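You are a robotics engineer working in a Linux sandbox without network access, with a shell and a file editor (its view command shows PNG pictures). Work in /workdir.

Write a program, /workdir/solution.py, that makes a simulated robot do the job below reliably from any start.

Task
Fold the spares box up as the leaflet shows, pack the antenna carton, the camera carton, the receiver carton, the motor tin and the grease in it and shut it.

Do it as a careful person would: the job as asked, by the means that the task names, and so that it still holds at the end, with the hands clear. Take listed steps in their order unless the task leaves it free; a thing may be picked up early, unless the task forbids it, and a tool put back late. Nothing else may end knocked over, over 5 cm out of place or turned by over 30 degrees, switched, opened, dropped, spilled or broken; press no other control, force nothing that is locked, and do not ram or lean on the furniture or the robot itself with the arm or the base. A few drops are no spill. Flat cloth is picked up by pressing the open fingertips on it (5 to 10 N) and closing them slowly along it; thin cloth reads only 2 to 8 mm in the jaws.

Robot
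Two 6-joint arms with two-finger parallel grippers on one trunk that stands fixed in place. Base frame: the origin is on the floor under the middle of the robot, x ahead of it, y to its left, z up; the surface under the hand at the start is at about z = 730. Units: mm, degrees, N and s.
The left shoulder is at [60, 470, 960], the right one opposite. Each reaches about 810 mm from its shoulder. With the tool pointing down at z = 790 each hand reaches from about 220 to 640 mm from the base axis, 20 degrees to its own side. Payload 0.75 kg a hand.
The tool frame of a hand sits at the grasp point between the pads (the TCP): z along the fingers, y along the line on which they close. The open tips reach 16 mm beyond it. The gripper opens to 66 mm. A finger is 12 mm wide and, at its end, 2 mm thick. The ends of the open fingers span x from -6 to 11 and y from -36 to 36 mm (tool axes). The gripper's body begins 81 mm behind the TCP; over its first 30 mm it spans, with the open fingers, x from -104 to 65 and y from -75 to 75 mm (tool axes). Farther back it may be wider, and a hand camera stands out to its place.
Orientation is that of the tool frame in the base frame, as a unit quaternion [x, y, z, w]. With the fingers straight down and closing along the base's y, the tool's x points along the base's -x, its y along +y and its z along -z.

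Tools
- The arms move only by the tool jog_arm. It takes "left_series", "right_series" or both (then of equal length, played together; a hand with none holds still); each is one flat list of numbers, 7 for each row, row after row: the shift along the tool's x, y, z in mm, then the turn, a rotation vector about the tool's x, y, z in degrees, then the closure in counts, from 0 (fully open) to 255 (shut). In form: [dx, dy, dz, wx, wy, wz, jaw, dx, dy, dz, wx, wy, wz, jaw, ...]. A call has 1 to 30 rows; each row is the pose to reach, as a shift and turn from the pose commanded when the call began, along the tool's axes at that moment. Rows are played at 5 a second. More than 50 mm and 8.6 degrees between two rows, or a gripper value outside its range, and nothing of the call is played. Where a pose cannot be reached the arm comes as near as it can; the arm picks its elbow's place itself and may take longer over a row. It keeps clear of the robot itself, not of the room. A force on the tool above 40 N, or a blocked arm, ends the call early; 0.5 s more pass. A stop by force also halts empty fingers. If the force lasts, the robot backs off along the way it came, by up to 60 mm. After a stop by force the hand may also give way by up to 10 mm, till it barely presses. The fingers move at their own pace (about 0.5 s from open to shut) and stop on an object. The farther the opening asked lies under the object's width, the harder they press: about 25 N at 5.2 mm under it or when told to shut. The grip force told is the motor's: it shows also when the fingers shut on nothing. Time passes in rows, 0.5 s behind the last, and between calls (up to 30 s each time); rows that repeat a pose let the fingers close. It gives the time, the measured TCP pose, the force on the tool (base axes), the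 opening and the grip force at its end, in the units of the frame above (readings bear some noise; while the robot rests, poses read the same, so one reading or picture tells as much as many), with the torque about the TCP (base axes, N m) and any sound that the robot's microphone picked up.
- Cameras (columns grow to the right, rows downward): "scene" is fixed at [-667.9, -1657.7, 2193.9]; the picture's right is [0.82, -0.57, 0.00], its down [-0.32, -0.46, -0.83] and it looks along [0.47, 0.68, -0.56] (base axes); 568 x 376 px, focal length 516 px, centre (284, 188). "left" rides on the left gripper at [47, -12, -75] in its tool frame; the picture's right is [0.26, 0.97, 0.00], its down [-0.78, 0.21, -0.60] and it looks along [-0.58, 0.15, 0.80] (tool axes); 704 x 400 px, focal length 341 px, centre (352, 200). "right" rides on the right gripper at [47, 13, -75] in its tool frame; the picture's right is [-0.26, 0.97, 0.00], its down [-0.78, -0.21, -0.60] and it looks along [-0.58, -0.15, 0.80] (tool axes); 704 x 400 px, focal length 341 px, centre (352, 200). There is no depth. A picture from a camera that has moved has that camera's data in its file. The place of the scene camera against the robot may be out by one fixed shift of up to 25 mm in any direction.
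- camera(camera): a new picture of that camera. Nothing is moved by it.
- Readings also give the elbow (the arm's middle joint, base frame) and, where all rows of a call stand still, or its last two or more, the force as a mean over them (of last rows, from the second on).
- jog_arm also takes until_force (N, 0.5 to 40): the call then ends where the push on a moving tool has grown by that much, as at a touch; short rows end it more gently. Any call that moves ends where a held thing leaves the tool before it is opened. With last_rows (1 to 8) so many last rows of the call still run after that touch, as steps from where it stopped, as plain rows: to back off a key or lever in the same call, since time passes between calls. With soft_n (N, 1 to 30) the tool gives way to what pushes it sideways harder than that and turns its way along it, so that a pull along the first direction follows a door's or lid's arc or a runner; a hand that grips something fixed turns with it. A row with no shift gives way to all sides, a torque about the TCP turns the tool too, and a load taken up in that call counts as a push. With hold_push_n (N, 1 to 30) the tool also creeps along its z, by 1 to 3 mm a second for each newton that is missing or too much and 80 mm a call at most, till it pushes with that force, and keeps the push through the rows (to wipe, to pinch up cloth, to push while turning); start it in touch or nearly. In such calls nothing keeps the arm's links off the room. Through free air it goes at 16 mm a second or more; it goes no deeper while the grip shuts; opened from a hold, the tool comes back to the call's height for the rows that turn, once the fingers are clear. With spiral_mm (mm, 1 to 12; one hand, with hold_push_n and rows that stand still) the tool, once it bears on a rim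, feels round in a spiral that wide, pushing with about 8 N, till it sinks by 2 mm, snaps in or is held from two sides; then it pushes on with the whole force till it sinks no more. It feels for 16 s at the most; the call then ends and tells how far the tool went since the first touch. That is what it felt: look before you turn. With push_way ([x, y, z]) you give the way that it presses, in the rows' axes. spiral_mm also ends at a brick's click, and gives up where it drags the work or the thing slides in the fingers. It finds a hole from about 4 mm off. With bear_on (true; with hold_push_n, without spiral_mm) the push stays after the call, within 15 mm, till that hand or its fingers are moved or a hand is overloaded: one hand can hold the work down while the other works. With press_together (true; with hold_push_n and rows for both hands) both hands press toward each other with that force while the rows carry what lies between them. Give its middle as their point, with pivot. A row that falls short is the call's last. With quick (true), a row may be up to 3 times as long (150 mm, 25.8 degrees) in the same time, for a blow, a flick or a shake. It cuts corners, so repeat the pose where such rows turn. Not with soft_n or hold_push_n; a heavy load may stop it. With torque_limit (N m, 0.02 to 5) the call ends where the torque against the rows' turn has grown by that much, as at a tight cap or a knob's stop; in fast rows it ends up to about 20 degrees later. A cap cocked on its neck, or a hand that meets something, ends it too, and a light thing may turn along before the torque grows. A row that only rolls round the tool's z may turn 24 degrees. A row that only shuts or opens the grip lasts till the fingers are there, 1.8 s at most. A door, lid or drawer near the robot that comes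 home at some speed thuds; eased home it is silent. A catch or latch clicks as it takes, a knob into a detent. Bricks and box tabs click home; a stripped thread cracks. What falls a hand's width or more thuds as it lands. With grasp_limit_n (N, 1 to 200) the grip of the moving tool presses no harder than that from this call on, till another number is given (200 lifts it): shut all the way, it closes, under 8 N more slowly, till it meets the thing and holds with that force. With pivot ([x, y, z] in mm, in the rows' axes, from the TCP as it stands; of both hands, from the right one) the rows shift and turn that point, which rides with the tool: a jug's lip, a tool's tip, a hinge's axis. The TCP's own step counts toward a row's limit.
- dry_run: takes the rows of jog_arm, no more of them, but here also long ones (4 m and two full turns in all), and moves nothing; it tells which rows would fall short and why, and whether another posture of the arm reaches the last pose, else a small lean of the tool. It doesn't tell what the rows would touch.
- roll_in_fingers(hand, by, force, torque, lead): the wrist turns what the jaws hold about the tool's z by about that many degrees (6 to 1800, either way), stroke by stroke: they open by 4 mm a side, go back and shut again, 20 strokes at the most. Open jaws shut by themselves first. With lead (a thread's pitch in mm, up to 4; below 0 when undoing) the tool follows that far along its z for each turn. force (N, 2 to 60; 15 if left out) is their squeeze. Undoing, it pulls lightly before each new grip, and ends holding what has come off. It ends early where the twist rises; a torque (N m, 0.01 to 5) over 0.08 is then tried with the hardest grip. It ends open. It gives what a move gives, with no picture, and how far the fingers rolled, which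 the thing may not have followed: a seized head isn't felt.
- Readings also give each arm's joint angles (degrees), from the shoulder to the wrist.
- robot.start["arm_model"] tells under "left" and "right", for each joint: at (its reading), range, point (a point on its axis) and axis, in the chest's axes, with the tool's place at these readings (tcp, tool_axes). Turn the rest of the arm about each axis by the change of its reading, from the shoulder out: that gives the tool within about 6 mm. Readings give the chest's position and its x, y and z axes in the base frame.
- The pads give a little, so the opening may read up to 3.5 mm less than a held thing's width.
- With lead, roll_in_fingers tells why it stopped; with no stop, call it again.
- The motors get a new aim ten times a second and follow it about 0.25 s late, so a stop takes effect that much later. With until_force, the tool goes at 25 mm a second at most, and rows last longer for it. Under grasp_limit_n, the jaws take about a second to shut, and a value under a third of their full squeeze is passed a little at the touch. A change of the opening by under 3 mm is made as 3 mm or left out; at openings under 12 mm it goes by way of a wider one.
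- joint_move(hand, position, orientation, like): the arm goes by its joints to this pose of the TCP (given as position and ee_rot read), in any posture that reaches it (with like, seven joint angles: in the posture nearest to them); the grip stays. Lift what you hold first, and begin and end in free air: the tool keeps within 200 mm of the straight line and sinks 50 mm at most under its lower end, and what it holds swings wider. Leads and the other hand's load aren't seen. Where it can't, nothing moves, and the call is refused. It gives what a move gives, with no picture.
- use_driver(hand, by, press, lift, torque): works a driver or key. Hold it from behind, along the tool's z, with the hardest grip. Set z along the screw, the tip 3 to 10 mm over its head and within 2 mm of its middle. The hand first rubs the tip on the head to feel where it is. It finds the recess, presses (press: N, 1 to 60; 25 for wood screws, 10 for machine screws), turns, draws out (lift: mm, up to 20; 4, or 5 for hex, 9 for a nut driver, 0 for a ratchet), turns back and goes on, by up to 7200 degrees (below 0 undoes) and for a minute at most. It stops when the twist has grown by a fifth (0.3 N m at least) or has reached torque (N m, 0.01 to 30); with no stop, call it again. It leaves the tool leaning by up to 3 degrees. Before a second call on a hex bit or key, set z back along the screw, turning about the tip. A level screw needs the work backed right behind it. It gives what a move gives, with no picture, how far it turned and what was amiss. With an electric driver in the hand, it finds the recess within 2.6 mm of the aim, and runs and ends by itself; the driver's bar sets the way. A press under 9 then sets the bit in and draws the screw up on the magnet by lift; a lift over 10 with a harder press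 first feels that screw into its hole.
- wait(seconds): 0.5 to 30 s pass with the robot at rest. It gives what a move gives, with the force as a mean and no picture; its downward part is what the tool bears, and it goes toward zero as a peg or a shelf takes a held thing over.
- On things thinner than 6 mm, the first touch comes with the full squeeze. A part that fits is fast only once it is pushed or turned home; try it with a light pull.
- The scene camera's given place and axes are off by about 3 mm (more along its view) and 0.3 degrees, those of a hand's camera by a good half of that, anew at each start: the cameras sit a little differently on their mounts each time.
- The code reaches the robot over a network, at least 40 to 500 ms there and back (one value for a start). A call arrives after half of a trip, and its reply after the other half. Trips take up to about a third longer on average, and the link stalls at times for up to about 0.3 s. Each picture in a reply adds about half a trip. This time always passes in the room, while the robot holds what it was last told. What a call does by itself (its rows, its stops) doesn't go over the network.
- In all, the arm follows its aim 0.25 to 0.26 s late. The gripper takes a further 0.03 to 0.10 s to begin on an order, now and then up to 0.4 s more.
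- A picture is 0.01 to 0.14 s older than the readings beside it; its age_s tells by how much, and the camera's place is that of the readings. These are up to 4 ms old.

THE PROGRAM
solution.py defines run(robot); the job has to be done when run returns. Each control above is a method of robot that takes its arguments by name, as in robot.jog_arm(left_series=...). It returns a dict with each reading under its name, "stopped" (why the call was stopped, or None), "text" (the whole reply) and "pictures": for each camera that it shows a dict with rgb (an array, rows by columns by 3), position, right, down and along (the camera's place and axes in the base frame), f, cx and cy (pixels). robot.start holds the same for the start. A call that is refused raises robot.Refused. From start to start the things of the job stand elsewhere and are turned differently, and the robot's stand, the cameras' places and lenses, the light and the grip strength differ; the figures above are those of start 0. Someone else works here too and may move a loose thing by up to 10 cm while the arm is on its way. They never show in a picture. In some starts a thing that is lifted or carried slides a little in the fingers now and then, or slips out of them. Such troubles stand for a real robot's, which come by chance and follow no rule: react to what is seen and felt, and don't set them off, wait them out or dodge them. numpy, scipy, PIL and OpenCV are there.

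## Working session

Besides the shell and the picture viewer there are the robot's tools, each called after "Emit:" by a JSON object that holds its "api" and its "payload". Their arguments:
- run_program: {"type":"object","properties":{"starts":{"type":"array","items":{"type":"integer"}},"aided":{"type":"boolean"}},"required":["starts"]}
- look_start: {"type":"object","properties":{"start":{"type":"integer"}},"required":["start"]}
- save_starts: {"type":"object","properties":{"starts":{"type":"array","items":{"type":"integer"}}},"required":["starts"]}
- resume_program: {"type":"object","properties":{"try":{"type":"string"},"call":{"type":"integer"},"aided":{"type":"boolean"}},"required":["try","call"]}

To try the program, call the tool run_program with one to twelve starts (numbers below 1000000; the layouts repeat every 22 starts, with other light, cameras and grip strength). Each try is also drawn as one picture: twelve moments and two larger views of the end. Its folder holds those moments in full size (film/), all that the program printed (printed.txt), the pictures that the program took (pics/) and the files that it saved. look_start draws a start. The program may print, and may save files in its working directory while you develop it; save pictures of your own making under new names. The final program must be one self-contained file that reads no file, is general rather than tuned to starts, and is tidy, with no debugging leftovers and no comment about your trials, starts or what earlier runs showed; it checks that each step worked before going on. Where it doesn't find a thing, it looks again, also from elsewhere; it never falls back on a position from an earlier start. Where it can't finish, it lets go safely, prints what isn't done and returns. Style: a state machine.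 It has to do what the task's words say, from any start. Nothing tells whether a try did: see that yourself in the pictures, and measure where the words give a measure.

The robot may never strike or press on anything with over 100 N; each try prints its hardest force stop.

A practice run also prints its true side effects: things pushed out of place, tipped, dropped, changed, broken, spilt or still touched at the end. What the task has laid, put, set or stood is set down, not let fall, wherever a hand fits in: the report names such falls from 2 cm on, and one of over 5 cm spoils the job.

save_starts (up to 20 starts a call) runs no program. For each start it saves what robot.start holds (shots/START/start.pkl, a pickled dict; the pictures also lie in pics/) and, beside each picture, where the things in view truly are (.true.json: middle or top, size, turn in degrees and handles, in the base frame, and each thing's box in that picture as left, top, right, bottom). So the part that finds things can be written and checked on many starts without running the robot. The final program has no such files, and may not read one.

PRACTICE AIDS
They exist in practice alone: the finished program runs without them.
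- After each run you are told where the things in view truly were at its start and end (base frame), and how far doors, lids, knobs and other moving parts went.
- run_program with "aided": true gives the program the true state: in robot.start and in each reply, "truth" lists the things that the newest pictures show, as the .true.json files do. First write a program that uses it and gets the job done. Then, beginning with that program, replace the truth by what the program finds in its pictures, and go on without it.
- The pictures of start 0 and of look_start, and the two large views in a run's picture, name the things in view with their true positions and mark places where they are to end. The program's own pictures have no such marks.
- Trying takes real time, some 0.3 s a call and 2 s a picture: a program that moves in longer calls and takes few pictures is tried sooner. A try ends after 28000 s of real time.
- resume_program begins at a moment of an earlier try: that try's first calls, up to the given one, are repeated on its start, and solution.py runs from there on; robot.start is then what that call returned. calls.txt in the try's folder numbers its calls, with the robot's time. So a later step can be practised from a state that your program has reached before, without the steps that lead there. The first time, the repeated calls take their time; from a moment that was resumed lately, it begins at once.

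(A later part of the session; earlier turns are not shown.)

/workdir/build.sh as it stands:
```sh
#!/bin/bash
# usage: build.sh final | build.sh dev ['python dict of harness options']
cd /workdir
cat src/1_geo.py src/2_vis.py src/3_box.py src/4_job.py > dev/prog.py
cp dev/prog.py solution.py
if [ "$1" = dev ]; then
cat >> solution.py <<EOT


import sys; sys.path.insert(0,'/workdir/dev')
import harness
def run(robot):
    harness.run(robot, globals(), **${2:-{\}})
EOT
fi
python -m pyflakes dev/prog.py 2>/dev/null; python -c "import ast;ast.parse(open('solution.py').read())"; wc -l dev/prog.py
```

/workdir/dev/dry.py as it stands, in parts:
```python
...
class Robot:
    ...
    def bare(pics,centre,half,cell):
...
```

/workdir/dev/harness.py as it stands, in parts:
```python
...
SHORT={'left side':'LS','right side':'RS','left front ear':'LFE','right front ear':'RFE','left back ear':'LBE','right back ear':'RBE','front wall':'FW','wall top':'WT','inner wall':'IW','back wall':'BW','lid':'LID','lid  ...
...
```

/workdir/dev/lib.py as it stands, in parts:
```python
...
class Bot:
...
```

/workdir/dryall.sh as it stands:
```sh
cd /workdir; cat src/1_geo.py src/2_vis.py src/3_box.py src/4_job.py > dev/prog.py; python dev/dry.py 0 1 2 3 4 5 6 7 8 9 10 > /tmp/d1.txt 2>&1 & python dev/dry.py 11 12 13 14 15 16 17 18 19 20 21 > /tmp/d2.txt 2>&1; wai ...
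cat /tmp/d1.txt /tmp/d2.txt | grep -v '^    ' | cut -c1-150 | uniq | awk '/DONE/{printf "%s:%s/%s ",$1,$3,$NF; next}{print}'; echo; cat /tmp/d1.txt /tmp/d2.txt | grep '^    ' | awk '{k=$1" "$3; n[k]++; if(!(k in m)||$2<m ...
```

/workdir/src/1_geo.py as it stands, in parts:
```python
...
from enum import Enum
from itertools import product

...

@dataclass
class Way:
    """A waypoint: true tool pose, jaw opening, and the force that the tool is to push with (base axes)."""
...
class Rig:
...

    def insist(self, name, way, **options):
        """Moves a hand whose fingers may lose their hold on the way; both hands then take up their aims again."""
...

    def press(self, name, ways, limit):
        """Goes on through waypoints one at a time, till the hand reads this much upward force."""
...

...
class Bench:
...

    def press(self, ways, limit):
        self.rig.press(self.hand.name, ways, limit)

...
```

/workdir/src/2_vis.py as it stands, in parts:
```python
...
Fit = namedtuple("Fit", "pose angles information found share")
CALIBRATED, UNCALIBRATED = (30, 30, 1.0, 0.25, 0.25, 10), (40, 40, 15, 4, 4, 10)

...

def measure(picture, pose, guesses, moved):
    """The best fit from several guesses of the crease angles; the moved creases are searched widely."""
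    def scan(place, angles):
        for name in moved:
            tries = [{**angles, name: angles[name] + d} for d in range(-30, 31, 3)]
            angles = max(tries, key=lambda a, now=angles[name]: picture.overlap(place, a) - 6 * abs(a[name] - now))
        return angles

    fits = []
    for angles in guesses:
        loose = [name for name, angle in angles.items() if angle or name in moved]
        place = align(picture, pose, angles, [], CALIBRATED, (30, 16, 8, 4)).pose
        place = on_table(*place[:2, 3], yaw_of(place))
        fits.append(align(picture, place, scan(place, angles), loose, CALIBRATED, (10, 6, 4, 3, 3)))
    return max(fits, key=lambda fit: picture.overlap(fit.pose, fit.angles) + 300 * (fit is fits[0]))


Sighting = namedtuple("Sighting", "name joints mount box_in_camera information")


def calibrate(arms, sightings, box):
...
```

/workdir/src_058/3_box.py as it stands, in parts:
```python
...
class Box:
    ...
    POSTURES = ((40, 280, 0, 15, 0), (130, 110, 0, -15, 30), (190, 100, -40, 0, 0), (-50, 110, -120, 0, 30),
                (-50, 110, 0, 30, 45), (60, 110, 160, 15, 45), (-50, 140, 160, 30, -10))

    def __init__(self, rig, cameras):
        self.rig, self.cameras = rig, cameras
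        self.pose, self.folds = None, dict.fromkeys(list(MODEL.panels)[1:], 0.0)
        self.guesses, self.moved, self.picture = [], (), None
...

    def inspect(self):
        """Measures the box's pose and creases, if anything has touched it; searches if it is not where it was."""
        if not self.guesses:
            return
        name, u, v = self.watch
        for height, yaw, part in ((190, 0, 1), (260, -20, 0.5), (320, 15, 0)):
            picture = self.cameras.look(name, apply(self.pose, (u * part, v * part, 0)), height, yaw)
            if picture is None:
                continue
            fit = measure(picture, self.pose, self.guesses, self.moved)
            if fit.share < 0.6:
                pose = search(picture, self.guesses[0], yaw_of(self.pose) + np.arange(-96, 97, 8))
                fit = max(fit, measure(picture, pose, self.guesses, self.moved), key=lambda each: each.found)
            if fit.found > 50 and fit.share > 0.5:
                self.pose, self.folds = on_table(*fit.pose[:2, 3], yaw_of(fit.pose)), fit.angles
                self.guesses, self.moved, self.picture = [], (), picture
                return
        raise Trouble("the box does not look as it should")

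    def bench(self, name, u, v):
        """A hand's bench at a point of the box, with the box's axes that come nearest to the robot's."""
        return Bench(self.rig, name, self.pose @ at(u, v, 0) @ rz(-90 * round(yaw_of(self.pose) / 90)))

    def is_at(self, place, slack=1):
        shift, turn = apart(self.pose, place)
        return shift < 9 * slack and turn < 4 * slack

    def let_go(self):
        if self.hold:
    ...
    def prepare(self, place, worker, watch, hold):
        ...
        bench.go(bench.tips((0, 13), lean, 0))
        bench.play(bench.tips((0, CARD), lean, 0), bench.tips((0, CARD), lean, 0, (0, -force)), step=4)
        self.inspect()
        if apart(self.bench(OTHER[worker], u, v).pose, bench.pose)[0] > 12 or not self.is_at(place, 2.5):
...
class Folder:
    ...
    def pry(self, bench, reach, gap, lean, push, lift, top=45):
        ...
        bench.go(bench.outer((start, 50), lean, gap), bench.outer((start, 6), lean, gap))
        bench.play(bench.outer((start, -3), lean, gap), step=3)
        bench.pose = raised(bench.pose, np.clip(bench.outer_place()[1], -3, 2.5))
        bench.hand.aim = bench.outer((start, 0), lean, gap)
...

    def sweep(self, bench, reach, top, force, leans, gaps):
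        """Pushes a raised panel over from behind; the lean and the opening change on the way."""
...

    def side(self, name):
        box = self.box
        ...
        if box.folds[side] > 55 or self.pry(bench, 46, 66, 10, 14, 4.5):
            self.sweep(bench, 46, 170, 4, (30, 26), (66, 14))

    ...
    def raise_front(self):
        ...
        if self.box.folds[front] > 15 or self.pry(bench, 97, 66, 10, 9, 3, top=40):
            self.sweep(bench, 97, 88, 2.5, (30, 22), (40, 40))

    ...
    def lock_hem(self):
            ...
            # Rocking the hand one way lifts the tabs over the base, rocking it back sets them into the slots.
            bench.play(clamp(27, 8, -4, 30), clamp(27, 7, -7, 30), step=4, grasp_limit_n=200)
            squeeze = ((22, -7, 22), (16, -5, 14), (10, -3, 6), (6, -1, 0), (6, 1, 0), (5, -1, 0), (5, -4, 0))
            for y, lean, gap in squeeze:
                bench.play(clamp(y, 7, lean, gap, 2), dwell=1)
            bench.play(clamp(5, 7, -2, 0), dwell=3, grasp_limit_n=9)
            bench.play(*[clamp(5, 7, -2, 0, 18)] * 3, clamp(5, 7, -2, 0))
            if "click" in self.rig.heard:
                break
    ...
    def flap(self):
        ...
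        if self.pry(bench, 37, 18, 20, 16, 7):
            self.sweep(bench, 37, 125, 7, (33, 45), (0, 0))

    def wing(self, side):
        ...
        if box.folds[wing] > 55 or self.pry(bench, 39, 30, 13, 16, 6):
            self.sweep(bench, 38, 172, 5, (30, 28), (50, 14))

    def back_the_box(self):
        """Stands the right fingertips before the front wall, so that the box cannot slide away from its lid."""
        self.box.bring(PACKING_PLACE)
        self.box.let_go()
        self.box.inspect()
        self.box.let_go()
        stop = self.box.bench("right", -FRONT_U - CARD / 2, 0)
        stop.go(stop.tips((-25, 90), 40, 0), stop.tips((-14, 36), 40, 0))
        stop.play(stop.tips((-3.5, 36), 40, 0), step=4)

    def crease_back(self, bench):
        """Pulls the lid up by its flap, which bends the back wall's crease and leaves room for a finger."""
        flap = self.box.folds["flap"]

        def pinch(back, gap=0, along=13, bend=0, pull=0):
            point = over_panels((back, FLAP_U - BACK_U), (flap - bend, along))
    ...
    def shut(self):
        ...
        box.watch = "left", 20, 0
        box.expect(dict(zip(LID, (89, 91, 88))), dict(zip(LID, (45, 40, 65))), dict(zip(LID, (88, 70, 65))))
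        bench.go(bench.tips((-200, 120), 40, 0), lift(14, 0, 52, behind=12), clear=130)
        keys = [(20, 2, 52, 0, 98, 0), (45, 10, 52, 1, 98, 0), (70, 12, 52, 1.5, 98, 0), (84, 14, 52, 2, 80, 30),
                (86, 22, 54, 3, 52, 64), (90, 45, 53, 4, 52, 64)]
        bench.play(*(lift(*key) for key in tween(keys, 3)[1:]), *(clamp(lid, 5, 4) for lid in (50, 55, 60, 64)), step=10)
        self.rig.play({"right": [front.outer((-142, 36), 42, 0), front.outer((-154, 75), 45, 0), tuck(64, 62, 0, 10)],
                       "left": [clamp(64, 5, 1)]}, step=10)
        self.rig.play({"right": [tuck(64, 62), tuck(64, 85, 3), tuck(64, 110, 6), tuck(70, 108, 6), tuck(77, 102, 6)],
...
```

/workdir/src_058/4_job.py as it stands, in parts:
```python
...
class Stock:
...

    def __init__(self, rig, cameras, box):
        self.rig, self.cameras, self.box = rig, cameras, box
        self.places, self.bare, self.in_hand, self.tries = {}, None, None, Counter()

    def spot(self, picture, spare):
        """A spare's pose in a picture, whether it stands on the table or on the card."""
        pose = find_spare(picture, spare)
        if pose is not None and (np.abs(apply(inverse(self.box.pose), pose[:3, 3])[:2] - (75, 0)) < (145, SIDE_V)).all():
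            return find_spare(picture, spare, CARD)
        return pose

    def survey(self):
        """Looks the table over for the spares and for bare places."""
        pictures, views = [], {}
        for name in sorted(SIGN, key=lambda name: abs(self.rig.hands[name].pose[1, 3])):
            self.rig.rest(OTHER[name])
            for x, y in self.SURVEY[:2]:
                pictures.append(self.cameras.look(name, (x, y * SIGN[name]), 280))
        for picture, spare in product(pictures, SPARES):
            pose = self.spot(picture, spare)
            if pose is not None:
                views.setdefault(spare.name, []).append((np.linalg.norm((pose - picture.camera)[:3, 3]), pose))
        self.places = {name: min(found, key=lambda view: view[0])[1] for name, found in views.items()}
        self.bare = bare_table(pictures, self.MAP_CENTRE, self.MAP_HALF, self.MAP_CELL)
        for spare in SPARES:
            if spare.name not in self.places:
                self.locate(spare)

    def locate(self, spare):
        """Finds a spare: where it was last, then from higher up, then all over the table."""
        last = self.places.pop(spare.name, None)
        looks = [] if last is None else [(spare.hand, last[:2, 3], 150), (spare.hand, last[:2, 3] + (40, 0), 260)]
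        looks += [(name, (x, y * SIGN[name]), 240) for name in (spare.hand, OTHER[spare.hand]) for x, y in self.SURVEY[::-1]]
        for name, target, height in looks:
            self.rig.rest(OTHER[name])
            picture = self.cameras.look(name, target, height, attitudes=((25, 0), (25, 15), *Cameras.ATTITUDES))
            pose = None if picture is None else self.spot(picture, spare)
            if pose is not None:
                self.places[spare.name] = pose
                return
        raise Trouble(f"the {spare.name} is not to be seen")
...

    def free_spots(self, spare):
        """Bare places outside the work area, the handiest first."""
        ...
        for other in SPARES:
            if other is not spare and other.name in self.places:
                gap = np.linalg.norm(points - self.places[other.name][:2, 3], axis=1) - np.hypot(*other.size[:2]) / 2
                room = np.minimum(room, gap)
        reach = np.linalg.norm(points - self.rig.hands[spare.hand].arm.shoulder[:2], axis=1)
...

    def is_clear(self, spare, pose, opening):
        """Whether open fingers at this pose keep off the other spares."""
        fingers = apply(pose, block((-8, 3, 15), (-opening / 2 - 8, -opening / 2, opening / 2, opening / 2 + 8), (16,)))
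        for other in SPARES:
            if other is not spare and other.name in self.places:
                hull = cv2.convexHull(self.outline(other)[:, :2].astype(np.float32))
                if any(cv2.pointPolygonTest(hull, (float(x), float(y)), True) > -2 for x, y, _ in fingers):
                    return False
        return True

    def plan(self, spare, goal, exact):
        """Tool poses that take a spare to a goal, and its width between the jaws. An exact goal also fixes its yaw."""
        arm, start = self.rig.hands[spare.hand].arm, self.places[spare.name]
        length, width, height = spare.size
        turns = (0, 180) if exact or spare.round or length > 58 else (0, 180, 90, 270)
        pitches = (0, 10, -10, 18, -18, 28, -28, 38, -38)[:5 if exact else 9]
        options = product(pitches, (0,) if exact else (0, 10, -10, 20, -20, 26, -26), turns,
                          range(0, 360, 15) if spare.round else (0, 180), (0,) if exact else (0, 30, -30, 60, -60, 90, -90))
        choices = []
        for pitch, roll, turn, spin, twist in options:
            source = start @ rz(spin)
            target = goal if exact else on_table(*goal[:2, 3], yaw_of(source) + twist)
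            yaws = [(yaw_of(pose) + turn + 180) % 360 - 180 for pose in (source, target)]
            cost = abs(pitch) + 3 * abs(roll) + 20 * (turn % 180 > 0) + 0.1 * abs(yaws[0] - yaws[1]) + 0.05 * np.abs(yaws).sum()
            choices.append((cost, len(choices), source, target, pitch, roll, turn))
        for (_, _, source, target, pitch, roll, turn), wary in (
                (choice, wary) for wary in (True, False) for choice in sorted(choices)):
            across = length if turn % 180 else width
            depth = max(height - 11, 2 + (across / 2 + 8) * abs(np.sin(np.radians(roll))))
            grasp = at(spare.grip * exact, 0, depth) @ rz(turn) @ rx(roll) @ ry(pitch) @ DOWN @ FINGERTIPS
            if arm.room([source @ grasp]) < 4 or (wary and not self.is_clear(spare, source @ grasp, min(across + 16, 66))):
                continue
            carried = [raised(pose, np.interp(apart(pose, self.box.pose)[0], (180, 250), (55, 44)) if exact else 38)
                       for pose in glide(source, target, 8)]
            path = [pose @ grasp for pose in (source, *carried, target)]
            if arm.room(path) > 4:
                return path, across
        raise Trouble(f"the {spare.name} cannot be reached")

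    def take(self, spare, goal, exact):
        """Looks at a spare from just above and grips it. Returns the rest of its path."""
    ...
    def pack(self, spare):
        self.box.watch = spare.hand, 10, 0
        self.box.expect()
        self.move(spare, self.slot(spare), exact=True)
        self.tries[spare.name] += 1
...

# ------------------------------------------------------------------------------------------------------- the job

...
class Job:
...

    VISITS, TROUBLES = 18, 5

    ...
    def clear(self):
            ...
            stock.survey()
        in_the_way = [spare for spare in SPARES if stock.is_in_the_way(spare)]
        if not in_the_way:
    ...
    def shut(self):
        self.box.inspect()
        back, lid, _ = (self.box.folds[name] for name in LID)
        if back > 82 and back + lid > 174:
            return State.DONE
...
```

```bash
cd /workdir; cat > dev/vistest.py <<'EOF'
import sys,time; sys.path.insert(0,'/workdir/dev')
from shots import *
from harness import SHORT,MINE
from collections import defaultdict
mode=sys.argv[1]
if mode=='col':
  for sp in P.SPARES:
    errs=[];miss=[];false=[]
    for run in sys.argv[2:]:
        for s in load(run):
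            t=s['T'].get(sp.name)
            if not t or 'calib' in s['where'] or (sp.colour is None and s['n']%3): continue
            p=pic(s); c=np.array(t['centre']); floor=c[2]-sp.size[2]/2-730
            sh=p.silhouette([P.apply(P.on_table(*c[:2],t['yaw']),sp.solid()+(0,0,floor))]); px=p.pixels(c)
            vis=sh.sum()>200 and (sh*p.free).sum()>0.97*sh.sum() and 40<px[0]<664 and 40<px[1]<360 and np.linalg.norm(c-p.camera[:3,3])<1.6*(p.camera[2,3]-730)
            r=P.find_spare(p,sp,3.0*(floor>1.5))
            if r is None:
                if vis: miss.append(f"{run[1:3]}{run[9:]}:{s['n']}")
            elif np.linalg.norm(r[:2,3]-c[:2])<12: errs.append(np.linalg.norm(r[:2,3]-c[:2]))
            else: false.append(f"{run[1:3]}{run[9:]}:{s['n']}")
    print(sp.name,len(errs),np.percentile(errs,[50,90,100]).round(1),'miss',miss[:12],'false',false[:12])
else:
  for run in sys.argv[2:]:
    o=[]
    for s in load(run):
        if 'inspect' not in s['where'] or s['n']>520: continue
        p=pic(s); f=P.measure(p,s['pose'],s['guesses'],s['moved']); T=s['T']
        e=max(abs(T.get('spares box '+k,{}).get('now',0)-f.angles[MINE.get(k,k)]) for k in SHORT)
        o.append(f"{s['n']}:{f.share:.2f}/{p.agreement(f.pose,f.angles):.3f}/{e:.0f}")
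    print(run,' '.join(o))
EOF
(time python dev/vistest.py col 054_start8 054_start19 057_start0) 2>&1 | grep -v -E "^$|user|sys" & (python dev/vistest.py agr 054_start8 054_start19 055_start0 057_start0) ; wait
```

```text
054_start8 118:0.93/0.991/0 127:0.98/0.994/1 136:0.98/0.993/1 143:0.97/0.990/1 151:0.95/0.990/1 164:0.93/0.989/1 172:0.97/0.991/2 186:0.89/0.986/1
054_start19 102:0.99/0.991/0 111:0.94/0.992/0 120:0.97/0.991/0 127:0.96/0.990/0 141:0.92/0.988/2 150:0.97/0.991/2 165:0.88/0.988/25 172:0.88/0.988/17 179:0.91/0.986/2
055_start0 162:0.93/0.989/2 171:0.89/0.989/5 180:0.94/0.991/6 194:0.95/0.989/7 199:0.93/0.988/7 208:0.95/0.990/7 217:0.95/0.990/7 227:0.95/0.990/7 236:0.90/0.990/7 243:0.89/0.990/7 252:0.90/0.990/7 267:0.88/0.987/8 275:0.88/0.988/7 284:0.92/0.989/7 305:0.70/0.975/48 312:0.73/0.976/45 350:0.51/0.894/33 388:0.49/0.879/40 390:0.68/0.912/46 426:0.61/0.882/39 464:0.55/0.884/39 502:0.54/0.881/38
057_start0 275:0.90/0.988/7 282:0.87/0.987/7 301:0.95/0.995/7 308:0.76/0.989/7 321:0.74/0.982/35 334:0.76/0.987/7 346:0.99/0.995/7 353:0.98/0.996/7 367:1.00/0.996/7 376:1.00/0.997/7 388:1.00/0.998/7 400:0.98/0.994/7 494:0.97/0.968/7 514:0.97/0.997/8
camera carton 14 [5.4 8.3 9.8] miss ['570:514'] false []
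receiver carton 14 [ 7.9 10.  11. ] miss ['570:514'] false []
motor tin 6 [2.6 5.5 6.3] miss [] false []
grease 14 [4.9 6.5 7.2] miss ['570:514'] false []
antenna carton 14 [4.3 5.7 6.6] miss ['570:514'] false []
real	0m20.060s
```

```bash
cd /workdir; grep -h -E "^  #[0-9]+ (camera|receiver|motor|grease|antenna)" runs/054_start8/trace.txt runs/057_start0/trace.txt | cut -c1-70 | paste - - | head -40; python - <<'EOF'
import sys; sys.path.insert(0,'/workdir/dev')
from shots import *
for s in load('057_start0'):
    t=s['T'].get('receiver carton')
    p=pic(s); r=P.find_spare(p,P.SPARES[1],3.0)
    if r is not None: print(s['n'],s['where'],(r[:2,3]-t['centre'][:2]).round(1),t['centre'])
EOF
```

```text
  #44 motor tin [408 -135 730] err=[3.4 -4.7] 0	  #44 grease [422 -208 730] err=[3.7 -5.4] 0
  #44 motor tin [313 -342 730] err=[-91.6 -211.9] 0	  #44 receiver carton [479 266 730] err=[9.5 -3.3] -1
  #44 camera carton [347 297 730] err=[7.6 -2.6] 1	  #44 receiver carton [480 264 730] err=[9.9 -4.7] 0
  #44 motor tin [350 616 730] err=[-55.0 746.4] 0	  #47 antenna carton [352 -252 730] err=[2.1 -5.2] 0
  #49 antenna carton [353 -251 730] err=[2.7 -4.2] 0	  #61 antenna carton [417 -407 730] err=[1.3 -6.4] -1
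  #63 grease [421 -208 730] err=[3.3 -5.4] 0	  #73 grease [426 -305 730] err=[2.5 -6.0] 0
  #76 receiver carton [479 265 730] err=[8.8 -3.7] 0	  #86 receiver carton NOT SEEN
  #88 receiver carton [524 224 730] err=[8.4 -3.9] -1	  #90 receiver carton [524 224 730] err=[8.5 -3.6] 0
  #102 receiver carton [411 371 730] err=[9.6 -2.1] -1	  #104 camera carton [347 297 730] err=[7.9 -3.0] 1
  #116 camera carton [448 447 730] err=[9.7 -1.4] 0	  #402 camera carton [571 306 730] err=[4.1 3.9] 0
  #414 camera carton [379 -43 733] err=[5.1 1.4] 0	  #416 receiver carton [576 426 730] err=[3.4 4.4] -1
  #428 receiver carton [281 -37 733] err=[4.6 1.4] 1	  #431 motor tin [513 -336 730] err=[5.1 2.0] 0
  #442 motor tin [329 -37 733] err=[2.9 2.0] 0	  #444 grease [339 -468 730] err=[5.0 -0.9] 0
  #454 grease [380 5 733] err=[3.2 3.4] 0	  #456 antenna carton [507 -444 730] err=[4.5 3.6] -1
  #467 antenna carton [311 10 733] err=[3.7 1.7] 1	  #469 antenna carton [311 10 733] err=[3.8 1.5] 1
  #480 antenna carton [306 10 733] err=[3.5 1.3] 1	
402 move/take [0.4 3.2] [573.0, 422.0, 739.0]
416 move/take [2.8 3.4] [573.0, 422.0, 739.0]
428 move/locate/look [4.6 1.4] [276.0, -38.0, 742.0]
442 move/locate/look [3.8 2.1] [276.0, -38.0, 742.0]
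454 move/locate/look [2.7 2.2] [279.0, -38.0, 742.0]
469 move/take [3.6 2.3] [279.0, -38.0, 742.0]
```

```bash
cd /workdir; cat > dev/ed.py <<'EOF'
G,V,B,J='src/1_geo.py','src/2_vis.py','src/3_box.py','src/4_job.py'
def sub(fn, old, new, count=1):
    s=open(fn).read()
    assert s.count(old)>=1, (fn, old[:70])
    if count==1: assert s.count(old)==1, (fn, 'multi', old[:70])
    open(fn,'w').write(s.replace(old,new))
def between(fn, start, end, new):
    """replace from the line starting with start up to (not including) end"""
    s=open(fn).read(); assert s.count(start)==1,(fn,start,s.count(start))
    i=s.index(start); j=s.index(end,i+1) if end else len(s)
    open(fn,'w').write(s[:i]+new+s[j:])
EOF
python - <<'EOF'
import sys; sys.path.insert(0,'dev')
from ed import *
between(V,'def measure(picture','Sighting = ','''def measure(picture, pose, guesses, moved):
    """The best fit from several guesses of the crease angles, and its trust; the moved creases are searched widely."""
    def scan(place, angles):
        for name in moved:
            tries = [{**angles, name: angles[name] + d} for d in range(-30, 31, 3)]
            angles = max(tries, key=lambda a, now=angles[name]: picture.overlap(place, a) - 6 * abs(a[name] - now))
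        return angles

    fits = []
    for angles in guesses:
        loose = [name for name, angle in angles.items() if angle or name in moved]
        place = align(picture, pose, angles, [], CALIBRATED, (30, 16, 8, 4)).pose
        place = on_table(*place[:2, 3], yaw_of(place))
        fits.append(align(picture, place, scan(place, angles), loose, CALIBRATED, (10, 6, 4, 3, 3)))
    best = max(fits, key=lambda fit: picture.overlap(fit.pose, fit.angles) + 300 * (fit is fits[0]))
    trust = picture.agreement(best.pose, best.angles) * (best.found > 50 and best.share > 0.5)
    return Measured(trust, on_table(*best.pose[:2, 3], yaw_of(best.pose)), best.angles, picture)


''')
sub(V,'''CALIBRATED, UNCAL''','''Measured = namedtuple("Measured", "trust pose angles picture")
CALIBRATED, UNCAL''')
between(B,'    def inspect(self):','    def bench(self','''    def inspect(self):
        """Measures the box's pose and creases, if anything has touched it; searches if it is not where it was."""
        if not self.guesses:
            return
        name, u, v = self.watch
        place, results = self.pose, []
        for height, yaw, part in ((190, 0, 1), (260, -20, 0.5), (330, 15, 0), (220, 0, 0.6)):
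            picture = self.cameras.look(name, apply(place, (u * part, v * part, 0)), height, yaw)
            if picture is None:
                continue
            result = measure(picture, place, self.guesses, self.moved)
            for angles in self.guesses:
                if result.trust < self.SURE:
                    pose = search(picture, angles, yaw_of(place) + np.arange(-96, 97, 8))
                    creases = [crease for crease in angles if angles[crease] or crease in self.moved]
                    result = max(result, measure(picture, pose, [angles], creases), key=lambda each: each.trust)
            results.append(result)
            if result.trust > self.SURE and apart(result.pose, place)[0] < 45:
                break
            place = result.pose if result.trust > self.LIKELY else place
        else:
            results.sort(key=lambda each: each.trust)
        if not results or results[-1].trust < self.LIKELY:
            raise Trouble("the box does not look as it should")
        _, self.pose, self.folds, self.picture = results[-1]
        self.guesses, self.moved = [], ()

''')
sub(B,'''    def __init__(self, rig, cameras):
        self.rig, self.cameras = rig, cameras
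        self.pose, self.folds''','''    SURE, LIKELY = 0.94, 0.85

    def __init__(self, rig, cameras):
        self.rig, self.cameras = rig, cameras
        self.pose, self.folds''')
sub(B,'''(-50, 140, 160, 30, -10))

    SURE''','''(-50, 140, 160, 30, -10))
    SURE''')
sub(B,'''        bench.play(bench.tips((0, CARD), lean, 0), bench.tips((0, CARD), lean, 0, (0, -force)), step=4)
''','''        bench.play(bench.tips((0, CARD), lean, 0), bench.tips((0, CARD), lean, 0, (0, 7 - force)), step=4)
        bench.press([bench.tips((0, CARD), lean, 0, (0, -force - more)) for more in (-3.5, 0, 3.5)], force + 6)
''')
sub(B,'''        bench.play(bench.outer((start, -3), lean, gap), step=3)
''','''        bench.press([bench.outer((start, z), lean, gap) for z in (2.5, 0.5, -1.5, -3, -4.5)], 9)
''')
between(B,'    def sweep(self','    def side(self','''    def sweep(self, bench, reach, height, top, force, leans, gaps):
        """Pushes a raised panel over from behind, this far from its crease; the lean and the opening change on the way."""
        def way(angle, share=1):
            radius = np.interp(angle, (0, 30, 70), (reach - 2, reach - 9, height))
            gap = np.interp(angle, (100, 150), gaps)
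            push = share * force * np.interp(angle, (10, 90, 180), (0, 0.8, 1.3)) * ray(angle + 90)
            y, z = over_panels((angle, radius), behind=1.5 if gap else 3.5)
            return bench.outer((y, max(z, 4)), np.interp(angle, (30, 110), leans), gap, push)

        free = min(top, 144)
        bench.go(bench.outer((-reach - 14, 22), leans[0], gaps[0]), bench.outer((-reach - 9, 4), leans[0], gaps[0]), clear=0)
        bench.play(*(way(angle) for angle in (*range(2, free, 8), free)), step=5, dwell=2)
        bench.press([way(angle) for angle in range(free + 4, top + 1, 4)], 25)
        clear = [bench.outer((-0.9 * reach, z), leans[1], gaps[0]) for z in (0.8 * reach, reach + 30)]
        bench.play(*(way(angle, 0) for angle in np.arange(min(top - 10, 150), top / 2, -12)), *clear, step=8)

''')
sub(B,'self.sweep(bench, 46, 170, 4,','self.sweep(bench, 46, 36, 172, 4,')
sub(B,'self.sweep(bench, 97, 88, 2.5,','self.sweep(bench, 97, 70, 88, 2.5,')
sub(B,'self.sweep(bench, 37, 125, 7,','self.sweep(bench, 37, 26.5, 125, 7,')
sub(B,'self.sweep(bench, 38, 172, 5,','self.sweep(bench, 38, 27.5, 172, 5,')
sub(B,'''            bench.play(clamp(27, 8, -4, 30), clamp(27, 7, -7, 30), step=4, grasp_limit_n=200)
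            squeeze = ((22, -7, 22), (16, -5, 14), (10, -3, 6), (6, -1, 0), (6, 1, 0), (5, -1, 0), (5, -4, 0))
            for y, lean, gap in squeeze:
                bench.play(clamp(y, 7, lean, gap, 2), dwell=1)
            bench.play(clamp(5, 7, -2, 0), dwell=3, grasp_limit_n=9)
            bench.play(*[clamp(5, 7, -2, 0, 18)] * 3, clamp(5, 7, -2, 0))
''','''            bench.insist(clamp(27, 8, -4, 30), clamp(27, 7, -7, 30), step=4, grasp_limit_n=200)
            squeeze = ((22, -7, 22), (16, -5, 14), (10, -3, 6), (6, -1, 0), (6, 1, 0), (5, -1, 0), (5, -4, 0))
            for y, lean, gap in squeeze:
                bench.insist(clamp(y, 7, lean, gap, 2), dwell=1)
            bench.insist(clamp(5, 7, -2, 0), dwell=3, grasp_limit_n=9)
            bench.insist(*[clamp(5, 7, -2, 0, 18)] * 3, clamp(5, 7, -2, 0))
''')
between(G,'    def insist(self','    def press(self, name','''    def insist(self, name, ways, **options):
        """Moves a hand whose fingers may lose their hold on the way; both hands then take up their aims again."""
        paths = {hand.name: ways if hand.name == name else [hand.aim] for hand in self.hands.values()}
        try:
            self.play({name: ways}, **options)
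        except LostHold:
            self.play(paths, **options)

''')
sub(G,'''    def press(self, ways, limit):
''','''    def insist(self, *ways, **options):
        self.rig.insist(self.hand.name, list(ways), **options)

    def press(self, ways, limit):
''')
between(B,'    def back_the_box(self):','    def crease_back(self','''    def back_the_box(self):
        """Sets the right fingertips on the front wall's upper edge, so that the box cannot slide away from its lid."""
        box = self.box
        if box.hold == "front" and box.is_at(PACKING_PLACE, 2.5):
            return
        box.bring(PACKING_PLACE)
        box.let_go()
        box.inspect()
        box.let_go()
        stop, box.hold = box.bench("right", -FRONT_U - CARD / 2, 0), "front"
        stop.go(stop.tips((-20, 90), 52, 8), stop.tips((-5, 54), 52, 8))
        stop.play(stop.tips((2.5, 45), 52, 8), stop.tips((2.5, 45), 52, 8, (1, -5)), step=4)
        stop.press([stop.tips((2.5, 45), 52, 8, (1, -force)) for force in (9, 13)], 18)

''')
sub(B,'''        box.expect(dict(zip(LID, (89, 91, 88))), dict(zip(LID, (45, 40, 65))), dict(zip(LID, (88, 70, 65))))
        bench.go(bench.tips((-200, 120), 40, 0), lift(14, 0, 52, behind=12), clear=130)
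''','''        box.expect(*(dict(zip(LID, folds)) for folds in ((89, 91, 88), (45, 40, 65), (45, 15, 65), (88, 70, 65), (88, 83, 15))))
        bench.go(bench.tips((-200, 120), 40, 0), bench.tips((-182, 26), 52, 0), lift(14, 0, 52, behind=12), clear=130)
''')
sub(B,'''        self.rig.play({"right": [front.outer((-142, 36), 42, 0), front.outer((-154, 75), 45, 0), tuck(64, 62, 0, 10)],
''','''        self.rig.play({"right": [front.hand.aim.slack(), front.outer((-142, 50), 50, 8), front.outer((-154, 75), 45, 0),
                                 tuck(64, 62, 0, 10)],
''')

# ---- stock
between(J,'    def __init__(self, rig, cameras, box):','    def free_spots','''    def __init__(self, rig, cameras, box):
        self.rig, self.cameras, self.box = rig, cameras, box
        self.places, self.bare = {}, None
        self.in_hand, self.astray = None, None
        self.set_in, self.tries = set(), Counter()

    def spot(self, picture, spare):
        """A spare's pose in a picture, whether it stands on the table, on the card or on another spare."""
        floor = self.places[spare][2, 3] - TABLE if spare in self.places else 0
        if floor > 10:
            return find_spare(picture, spare, floor)
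        pose = find_spare(picture, spare)
        if pose is not None and (np.abs(self.in_box(pose[:3, 3])[:2] - (75, 0)) < (145, SIDE_V)).all():
            return find_spare(picture, spare, CARD)
        return pose

    def survey(self):
        """Looks the table over for the spares and for bare places."""
        pictures, views = [], {}
        for name in sorted(SIGN, key=lambda name: abs(self.rig.hands[name].pose[1, 3])):
            self.rig.rest(OTHER[name])
            for x, y in self.SURVEY[:2]:
                pictures.append(self.cameras.look(name, (x, y * SIGN[name]), 280))
        for picture, spare in product(pictures, SPARES):
            pose = self.spot(picture, spare)
            if pose is not None:
                views.setdefault(spare, []).append((np.linalg.norm((pose - picture.camera)[:3, 3]), pose))
        self.places = {spare: min(found, key=lambda view: view[0])[1] for spare, found in views.items()}
        self.bare = bare_table(pictures, self.MAP_CENTRE, self.MAP_HALF, self.MAP_CELL)
        for spare in SPARES:
            if spare not in self.places:
                self.locate(spare)

    def peer(self, spare, name, target, height):
        """Looks for a spare from as straight above a place as the hand can."""
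        self.rig.rest(OTHER[name])
        picture = self.cameras.look(name, target, height, attitudes=((33, 0), (33, 12), (25, 0), (25, 15), *Cameras.ATTITUDES))
        return None if picture is None else self.spot(picture, spare)

    def locate(self, spare):
        """Finds a spare where it was last, in the box or anywhere on the table, and measures it from close by."""
        looks = [(spare.hand, self.box.pose[:2, 3], 220)] * bool(self.tries)
        looks += [(name, (x, y * SIGN[name]), 240) for name in (spare.hand, OTHER[spare.hand]) for x, y in self.SURVEY[::-1]]
        if spare in self.places:
            last = self.places[spare][:2, 3]
            self.places[spare] = on_table(*last)
            looks = [(spare.hand, last, 150), (spare.hand, last + (40, 0), 260), *looks]
        for name, target, height in looks:
            pose = self.peer(spare, name, target, height)
            if pose is not None:
                closer = self.peer(spare, name, pose[:2, 3], 150) if np.linalg.norm(pose[:2, 3] - target) > 25 else None
                self.places[spare] = pose if closer is None else closer
                if spare is self.astray and self.cover(spare) > 0.3:
                    self.places[spare] = raised(self.places[spare], 15)
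                return
        raise Trouble(f"the {spare.name} is not to be seen")

    def in_box(self, points):
        return apply(inverse(self.box.pose), points)

    def outline(self, spare, scale=1.0):
        return apply(self.places[spare], spare.solid() * scale)

    def others(self, spare):
        return [self.outline(other) for other in self.places if other is not spare]

    def cover(self, spare, scale=1.0):
        """The largest share of a spare's outline, at this scale, that another spare has in common with it."""
        outline = self.outline(spare, scale)
        return max((common_area(outline, other) for other in self.others(spare)), default=0) / (np.prod(spare.size[:2]) * scale ** 2)

    def is_in_the_way(self, spare):
        shoulder = self.rig.hands[spare.hand].arm.shoulder
        far = np.linalg.norm((self.places[spare][:3, 3] - shoulder)[:2]) > 560
        return far or in_work_area(self.outline(spare), self.box.pose).any()

    def slot(self, spare):
        """A spare's place in the box; it follows the spares between which it has to fit."""
        u, v, yaw = spare.slot
        shifts = [self.in_box(self.places[each][:3, 3])[1] - each.slot[1] for each in spare.between if each in self.set_in]
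        return self.box.pose @ at(u, v + np.clip(sum(shifts) / 2, -5, 5), CARD) @ rz(yaw)

    def is_packed(self, spare):
        """Whether a spare was set near enough to its slot to leave room for the others and for the wings and flap."""
        step = step_between(self.slot(spare), self.places[spare])
        u, v, _ = self.in_box(self.outline(spare)).T
        last = all(self.tries[each] for each in SPARES)
        slack = 3 if last else 1 + max(self.tries[spare] - 1, 0) / 2
        return (spare in self.set_in and np.linalg.norm(step[:2]) < 5 * slack and u.min() > -47 and u.max() < 57
                and np.abs(v).max() < 77 and (spare.round or abs((step[5] + 90) % 180 - 90) < 6 * slack))

''')
sub(J,'''            if other is not spare and other.name in self.places:
                gap = np.linalg.norm(points - self.places[other.name][:2, 3], axis=1) - np.hypot(*other.size[:2]) / 2
''','''            if other is not spare and other in self.places:
                gap = np.linalg.norm(points - self.places[other][:2, 3], axis=1) - np.hypot(*other.size[:2]) / 2
''')
between(J,'    def is_clear(self','# ------------------------------------------------------------------------------------------------------- the job','''    def is_clear(self, spare, pose, opening):
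        """Whether open fingers at this pose keep off the other spares and the card that stands up."""
        fingers = [apply(pose, block((-10, 17), (s * (opening / 2 - 2), s * (opening / 2 + 10)), (16,))) for s in (1, -1)]
        walls = [solid for solid in MODEL.solids(self.box.pose, self.box.folds) if solid[:, 2].max() > TABLE + 20]
        return not any(common_area(finger, solid) for finger in fingers for solid in self.others(spare) + walls)

    def plan(self, spare, goal, exact):
        """Tool poses that take a spare to a goal, and its width between the jaws. An exact goal also fixes its yaw."""
        arm, start = self.rig.hands[spare.hand].arm, self.places[spare]
        length, width, height = spare.size
        turns = (0, 180) if exact or spare.round or length > 58 else (0, 180, 90, 270)
        pitches = (0, 10, -10, 18, -18, 28, -28, 38, -38)[:5 if exact else 9]
        options = product(pitches, (0,) if exact else (0, 10, -10, 20, -20, 26, -26), turns,
                          range(0, 360, 15) if spare.round else (0, 180), (0,) if exact else (0, 30, -30, 60, -60, 90, -90))
        heights = (55, 44) if self.box.folds[HEM[0]] > 45 else (38, 38)
        choices = []
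        for pitch, roll, turn, spin, twist in options:
            source = start @ rz(spin)
            target = goal if exact else on_table(*goal[:2, 3], yaw_of(source) + twist)
            yaws = [(yaw_of(pose) + turn + 180) % 360 - 180 for pose in (source, target)]
            cost = abs(pitch) + 3 * abs(roll) + 20 * (turn % 180 > 0) + 0.1 * abs(yaws[0] - yaws[1]) + 0.05 * np.abs(yaws).sum()
            choices.append((cost, len(choices), source, target, pitch, roll, turn))
        choices.sort()
        for wary, (_, _, source, target, pitch, roll, turn) in chain(product([True], choices[:300]), product([False], choices)):
            across = length if turn % 180 else width
            depth = max(height - 11, 2 + (across / 2 + 8) * abs(np.sin(np.radians(roll))))
            grasp = at(spare.grip * exact, 0, depth) @ rz(turn) @ rx(roll) @ ry(pitch) @ DOWN @ FINGERTIPS
            if arm.room([source @ grasp]) < 4 or (wary and not self.is_clear(spare, source @ grasp, min(across + 16, 66))):
                continue
            carried = [raised(pose, np.interp(apart(pose, self.box.pose)[0], (180, 250), heights)) for pose in glide(source, target, 8)]
            path = [pose @ grasp for pose in (source, *carried, target)]
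            if arm.room(path) > 4:
                return path, across
        raise Trouble(f"the {spare.name} cannot be reached")

    def approach(self, spare, goal, exact):
        """Brings the hand over a spare and looks at it there, till it is where it was thought to be."""
        self.rig.rest(OTHER[spare.hand])
        path, across = self.plan(spare, goal, exact)
        for _ in range(4):
            before = path[0]
            self.rig.go(spare.hand, Way(before @ at(25, 0, -80), 66), clear=100, exact=False)
            pose = self.spot(self.cameras.take(spare.hand), spare)
            if pose is None:
                self.locate(spare)
            else:
                self.places[spare] = pose
            path, across = self.plan(spare, goal, exact)
            if apart(path[0], before)[0] < (5 if pose is None else 25):
                break
        return path, across

    def check_grip(self, spare, across):
        if not across - 8 < self.rig.hands[spare.hand].gap < across + 6:
            raise Trouble(f"the {spare.name} is not well in the fingers")

    def move(self, spare, goal, exact):
        name, hand = spare.hand, self.rig.hands[spare.hand]
        path, across = self.approach(spare, goal, exact)
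        opening, shut = min(across + (9 if spare in self.set_in else 16), 66), across - 12
        self.rig.go(name, Way(raised(path[0], 52), opening), clear=60, exact=False)
        self.astray = spare
        self.set_in.discard(spare)
        self.rig.lower(name, Way(path[0], opening), 34, 19)
        if hand.pose[2, 3] > path[0][2, 3] + 3.5:
            self.rig.play({name: [Way(path[0], opening, (0, 0, -4))]})
        if hand.pose[2, 3] > path[0][2, 3] + 6:
            raise Trouble(f"the fingers did not get down beside the {spare.name}")
        self.in_hand = spare, across, path[0]
        self.rig.play({name: [Way(path[0], shut)]}, dwell=3)
        self.check_grip(spare, across)
        off_centre = at(*step_between(path[0], hand.pose)[:3] * (1, 0, 1))
        path = [pose @ off_centre for pose in path]
        self.rig.play({name: [Way(path[1], shut)]}, step=12)
        self.check_grip(spare, across)
        self.rig.play({name: [Way(pose, shut) for pose in path[2:-1]]}, step=22, turn=8, free=True)
        self.check_grip(spare, across)
        self.rig.lower(name, Way(raised(path[-1], -0.5), shut), *((40, 27) if exact else (20,)))
        self.check_grip(spare, across)
        if hand.pose[2, 3] > path[-1][2, 3] + (6 if exact else 14):
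            raise Trouble(f"the {spare.name} came down on something")
        self.in_hand, self.places[spare] = None, goal
        self.rig.play({name: [Way(path[-1], across + 6)] * 3 + [Way(raised(path[-1], 70), across + 6)]}, step=10)

    def put_back(self):
        """Sets a spare that is still in the fingers down where it came from; one that has slipped out lies below them."""
        spare, across, source = self.in_hand
        hand = self.rig.hands[spare.hand]
        if hand.gap < across - 8:
            self.places[spare] = on_table(*hand.pose[:2, 3])
        elif apart(hand.pose, source)[0] > 8:
            self.rig.go(spare.hand, Way(raised(source, 15), across - 12), clear=70)
            self.rig.press(spare.hand, [Way(raised(source, z), across - 12) for z in (10, 5, 0)], 12)
        self.in_hand = None
        self.rig.play({spare.hand: [Way(hand.pose, min(across + 9, 66))] * 3}, free=True)

    def park(self, spare):
        spots = self.free_spots(spare)
        if not len(spots):
            raise Trouble(f"there is no room for the {spare.name}")
        cell = np.round((spots[0] - self.MAP_CENTRE) / self.MAP_CELL).astype(int) + self.MAP_HALF
        self.bare[tuple(cell)] = 0
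        self.move(spare, on_table(*spots[0]), exact=False)
        self.locate(spare)
        self.astray = None

    def pack(self, spare):
        self.box.watch = spare.hand, 10, 0
        self.box.expect()
        self.move(spare, self.slot(spare), exact=True)
        self.astray = None
        self.set_in.add(spare)
        self.tries[spare] += 1

    def retrieve(self):
        """Finds the spare whose move was cut short, and takes it away from any other that it may lie or lean on."""
        self.locate(self.astray)
        if self.cover(self.astray, 1.25) > 0:
            self.box.expect()
            self.park(self.astray)
        self.astray = None

    def review(self):
        """Measures the spares that are in or at the box, in the newest picture of it or else one by one."""
        for spare in SPARES:
            if apart(self.places[spare], self.box.pose)[0] < 170:
                pose = self.spot(self.box.picture, spare)
                if pose is None:
                    self.locate(spare)
                else:
                    self.places[spare] = pose


''')
sub(J,'''        in_the_way = [spare''','''        if stock.astray:
            stock.retrieve()
        in_the_way = [spare''')
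sub(J,'''        box.inspect()
        stock.review()
''','''        box.inspect()
        if stock.astray:
            box.expect()
            stock.retrieve()
            return State.PACK
        stock.review()
''')
sub(J,'''            self.box.expect()
            self.park(self.astray)''','''            self.park(self.astray)''')
sub(J,'''        back, lid, _ = (self.box.folds[name] for name in LID)
        if back > 82 and back + lid > 174:''','''        back, lid, flap = (self.box.folds[name] for name in LID)
        if back > 82 and back + lid > 176 and flap > 60:''')
sub(J,'VISITS, TROUBLES = 18, 5','VISITS, TROUBLES = 24, 7')
sub(G,'from itertools import product','from itertools import chain, product')
sub(V,'@dataclass\nclass Spare','@dataclass(frozen=True)\nclass Spare')
EOF
grep -n "chain" src/1_geo.py | head; cat dev/dry.py | head -80
```

```text
10:from itertools import chain, product
154:        chain = [frame(self.shoulder + errors[6:9], (*errors[9:11], 0)) @ rz(a[0])]
158:            chain.append(chain[-1] @ link)
159:        return chain
208:        chain = self.links(joints, self.errors)
209:        return self.sense * [np.cross(link[:3, axis], chain[-1][:3, 3] - link[:3, 3]) @ force / 1000
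210:                             for link, axis in zip(chain, (2, 1, 1, 0, 1, 0))]
import sys,json,pickle,time,numpy as np,cv2
sys.path.insert(0,'/workdir/dev')
import prog as P
from prog import *
from clear import handpts
from scipy.spatial import cKDTree
from functools import lru_cache
@lru_cache(None)
def hp(h,g): return handpts(h,g)[::3]
def armpts(hand):
    ch=hand.arm.links(hand.joints,hand.arm.errors); e,w=ch[2][:3,3],ch[4][:3,3]
    return np.array([e+(w-e)*t for t in np.linspace(0,1,15)])
def things(n):
    T={}
    for c in ('left','right','scene'):
        for t in json.load(open(f'/workdir/shots/{n}/pics/000_{c}.true.json'))['things']: T[t['name']]=t
    return T
class Robot:
    class Refused(Exception): pass
def dry(n,verbose=False,until=None):
    T=things(n); robot=Robot(); robot.start=pickle.load(open(f'/workdir/shots/{n}/start.pkl','rb'))
    job=Job(robot); rig=job.rig; box=job.box; stock=job.stock
    true_box=on_table(*T['spares box']['centre'][:2],T['spares box']['yaw']+90)
    true={s.name:on_table(*T[s.name]['centre'][:2],T[s.name]['yaw']) for s in SPARES if s.name in T}
    worst={}; rows=[0,0,0]
    def where():
        f=sys._getframe(); names=[]
        while f: 
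            if f.f_code.co_filename.endswith('prog.py') and f.f_code.co_name not in('run','step','play','send','<genexpr>','<lambda>'): names.append(f.f_code.co_name)
            f=f.f_back
        return '/'.join(names[::-1][:4])
    def note(kind,val,lim,w):
        if val<lim and val<worst.get((kind,w),1e9): worst[(kind,w)]=val
    def check(w,moving):
        pts={h:apply(rig.hands[h].pose,hp(h,int(rig.hands[h].gap/4)*4)) for h in SIGN}
        if np.linalg.norm(rig.hands['left'].pose[:3,3]-rig.hands['right'].pose[:3,3])<420:
            note('hh',cKDTree(pts['left']).query(pts['right'],distance_upper_bound=30)[0].min(),16,w)
            for h in SIGN: note('arm',cKDTree(armpts(rig.hands[h])).query(pts[OTHER[h]])[0].min()-35,16,w)
        for h in moving:
            p=pts[h]; body=p[np.linalg.norm(p-rig.hands[h].pose[:3,3],axis=1)>45]
            note('table',body[:,2].min()-730,10,w)
            note('plate',np.max([p[:,0]-170,p[:,2]-833],0).min(),8,w)
            note('margin',rig.hands[h].arm.margin(rig.hands[h].joints),6,w)
            low=p[p[:,2]<760]
            for s in SPARES:
                if s.name in true and len(low) and not ('take' in w or 'move' in w or 'shut' in w):
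                    q=np.abs(apply(inverse(true[s.name]),low)-(0,0,s.size[2]/2))-np.array(s.size)/2
                    note('item',q.max(1).min(),8,w)
            for k,t in T.items():
                if 'tray' in k and 'centre' in t and len(low):
                    q=np.abs(apply(inverse(frame(t['centre'],(0,0,t['yaw']))),low))-np.array(t['size'])/2
                    note('tray',q.max(1).min(),8,w)
    def commands(self,start,ways):
        j=self.arm.solve(start.pose); out=[]
        for way in ways:
            j2=self.arm.solve(way.pose)
            if self.arm.margin(j2)<0.5: raise Trouble(f'{self.name} cannot reach {way.pose[:3,3].round()} {j2.round()} in {where()}')
            note('jump',-np.abs(j2-j).max(),-30,where())
            j=j2; out.append((j,way.gap))
        return out
    Hand.commands=commands
    def send(hands,rs,options):
        w=where(); rows[0]+=len(rs); rows[1]+=1+(len(rs)-1)//30
        for r in rs:
            for hand,(j,g) in zip(hands,r):
                hand.joints=j; hand.gap=max(g,6 if 'flatten' in w else 2)
                if stock.in_hand and stock.in_hand[0].hand==hand.name: hand.gap=stock.in_hand[1]-1
            check(w,[h.name for h in hands])
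        if 'lock_hem' in w: rig.heard='click'
    rig.send=send
    def swing(name,pose):
        h=rig.hands[name]; h.joints=h.arm.solve(pose); h.settle()
    rig.swing=swing
    class Pic: pass
    def take(name):
        rows[2]+=1; p=Pic(); h=rig.hands[name]; p.camera=h.pose@job.cameras.mounts[name]; p.centre=np.array([352,200]); return p
    job.cameras.take=take
    P.search=lambda *a: true_box
    P.align=lambda *a: Fit(true_box,{},None,200,1.0)
    P.calibrate=lambda arms,s,pose: (true_box,0)
```

```bash
cd /workdir; python - <<'EOF'
import sys; sys.path.insert(0,'dev')
from ed import *
sub(G,'from itertools import chain, product','from itertools import product')
between(J,'    def is_clear(self','    def plan(self','''    def obstacles(self, spare):
        """The other spares and the standing panels of card that are close to a spare."""
        walls = [solid for solid in MODEL.solids(self.box.pose, self.box.folds) if solid[:, 2].max() > TABLE + 20]
        return [solid for solid in self.others(spare) + walls if common_area(solid, self.outline(spare, 3))]

''')
sub(J,'''        choices.sort()
        for wary, (_, _, source, target, pitch, roll, turn) in chain(product([True], choices[:300]), product([False], choices)):
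''','''        for obstacles, (_, _, source, target, pitch, roll, turn) in product((self.obstacles(spare), []), sorted(choices)):
''')
sub(J,'''            if arm.room([source @ grasp]) < 4 or (wary and not self.is_clear(spare, source @ grasp, min(across + 16, 66))):
                continue
''','''            fingers = [apply(source @ grasp, block((-10, 17), side * (across / 2 + np.array([4, 16])), (16,))) for side in (1, -1)]
            if any(common_area(*pair) for pair in product(fingers, obstacles)) or arm.room([source @ grasp]) < 4:
                continue
''')
sub(J,''', 220)] * bool(self.tries)''',''', 220)]''')
EOF
./build.sh final; sed -n 80,140p dev/dry.py; cat dryall.sh
```

```text
1757 dev/prog.py
    P.calibrate=lambda arms,s,pose: (true_box,0)
    P.measure=lambda pic,pose,guesses,moved: Fit(pose,guesses[0],None,200,1.0)
    def spot(pic,spare):
        q=apply(inverse(pic.camera),true[spare.name][:3,3]); return true[spare.name] if q[2]>0 and abs(q[0]/q[2])<0.95 and abs(q[1]/q[2])<0.53 else None
    stock.spot=spot
    def bare(pics,centre,half,cell):
        st=np.arange(-half,half+1)*cell; x,y=np.meshgrid(centre[0]+st,centre[1]+st,indexing='ij'); ok=(x>260)&(x<720)&(np.abs(y)<560)
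        pts=np.stack([x,y,x*0+730],-1)
        for k,t in T.items():
            if 'centre' in t and 'size' in t and 'spares box' not in k:
                q=np.abs(apply(inverse(on_table(*t['centre'][:2],t['yaw'])),pts))[...,:2]-np.array(t['size'][:2])/2
                ok&=q.max(-1)>8
        ok&=~((x<450)&(y<-275)&(y>-450)); ok&=~(x>610)|(y<-200)
        return ok.astype(np.uint8)
    P.bare_table=bare
    move0=stock.move; locate0=stock.locate; pend=[]
    def move(spare,goal,exact):
        pend.append((spare,goal,exact)); move0(spare,goal,exact); true[spare.name]=last['end']
    plan0=stock.plan; last={}
    def plan(spare,goal,exact):
        t=time.time(); r=plan0(spare,goal,exact); last['end']=r[0][-1]@inverse(r[0][0])@stock.places[spare.name]; last['t']=time.time()-t; last['r']=r; return r
    def locate(spare):
        if pend and stock.places.get(spare.name) is pend[-1][1]:
            g=last['r'][0]
            if verbose: print(f'   {spare.name:16}',true[spare.name][:2,3].round(),'->',last['end'][:2,3].round(),'tool z',g[0][:3,2].round(2),'yaw',round(yaw_of(g[0]@DOWN)),round(yaw_of(g[-1]@DOWN)),f"{last['t']:.1f}s")
            true[spare.name]=last['end']
        locate0(spare)
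    stock.move,stock.locate,stock.plan=move,locate,plan
    while job.state not in (State.DONE,until) and sum(job.troubles.values())<3 and max(job.visits.values(),default=0)<18:
        job.step()
    print(n,job.state.name,dict((k.name,v) for k,v in job.visits.items()) if verbose else job.visits[State.CLEAR],'rows,calls,pics',rows,'time',round(rows[0]*0.2+rows[1]*1.0+rows[2]*1))
    for (k,w),v in worst.items(): print(f'    {k} {v:.0f} {w}')
if __name__=='__main__':
    for n in sys.argv[1:]: dry(int(n),len(sys.argv)==2)
cd /workdir; cat src/1_geo.py src/2_vis.py src/3_box.py src/4_job.py > dev/prog.py; python dev/dry.py 0 1 2 3 4 5 6 7 8 9 10 > /tmp/d1.txt 2>&1 & python dev/dry.py 11 12 13 14 15 16 17 18 19 20 21 > /tmp/d2.txt 2>&1; wait
cat /tmp/d1.txt /tmp/d2.txt | grep -v '^    ' | cut -c1-150 | uniq | awk '/DONE/{printf "%s:%s/%s ",$1,$3,$NF; next}{print}'; echo; cat /tmp/d1.txt /tmp/d2.txt | grep '^    ' | awk '{k=$1" "$3; n[k]++; if(!(k in m)||$2<m[k])m[k]=$2} END{for(k in n)print k,m[k],"x"n[k]}' | sort
```

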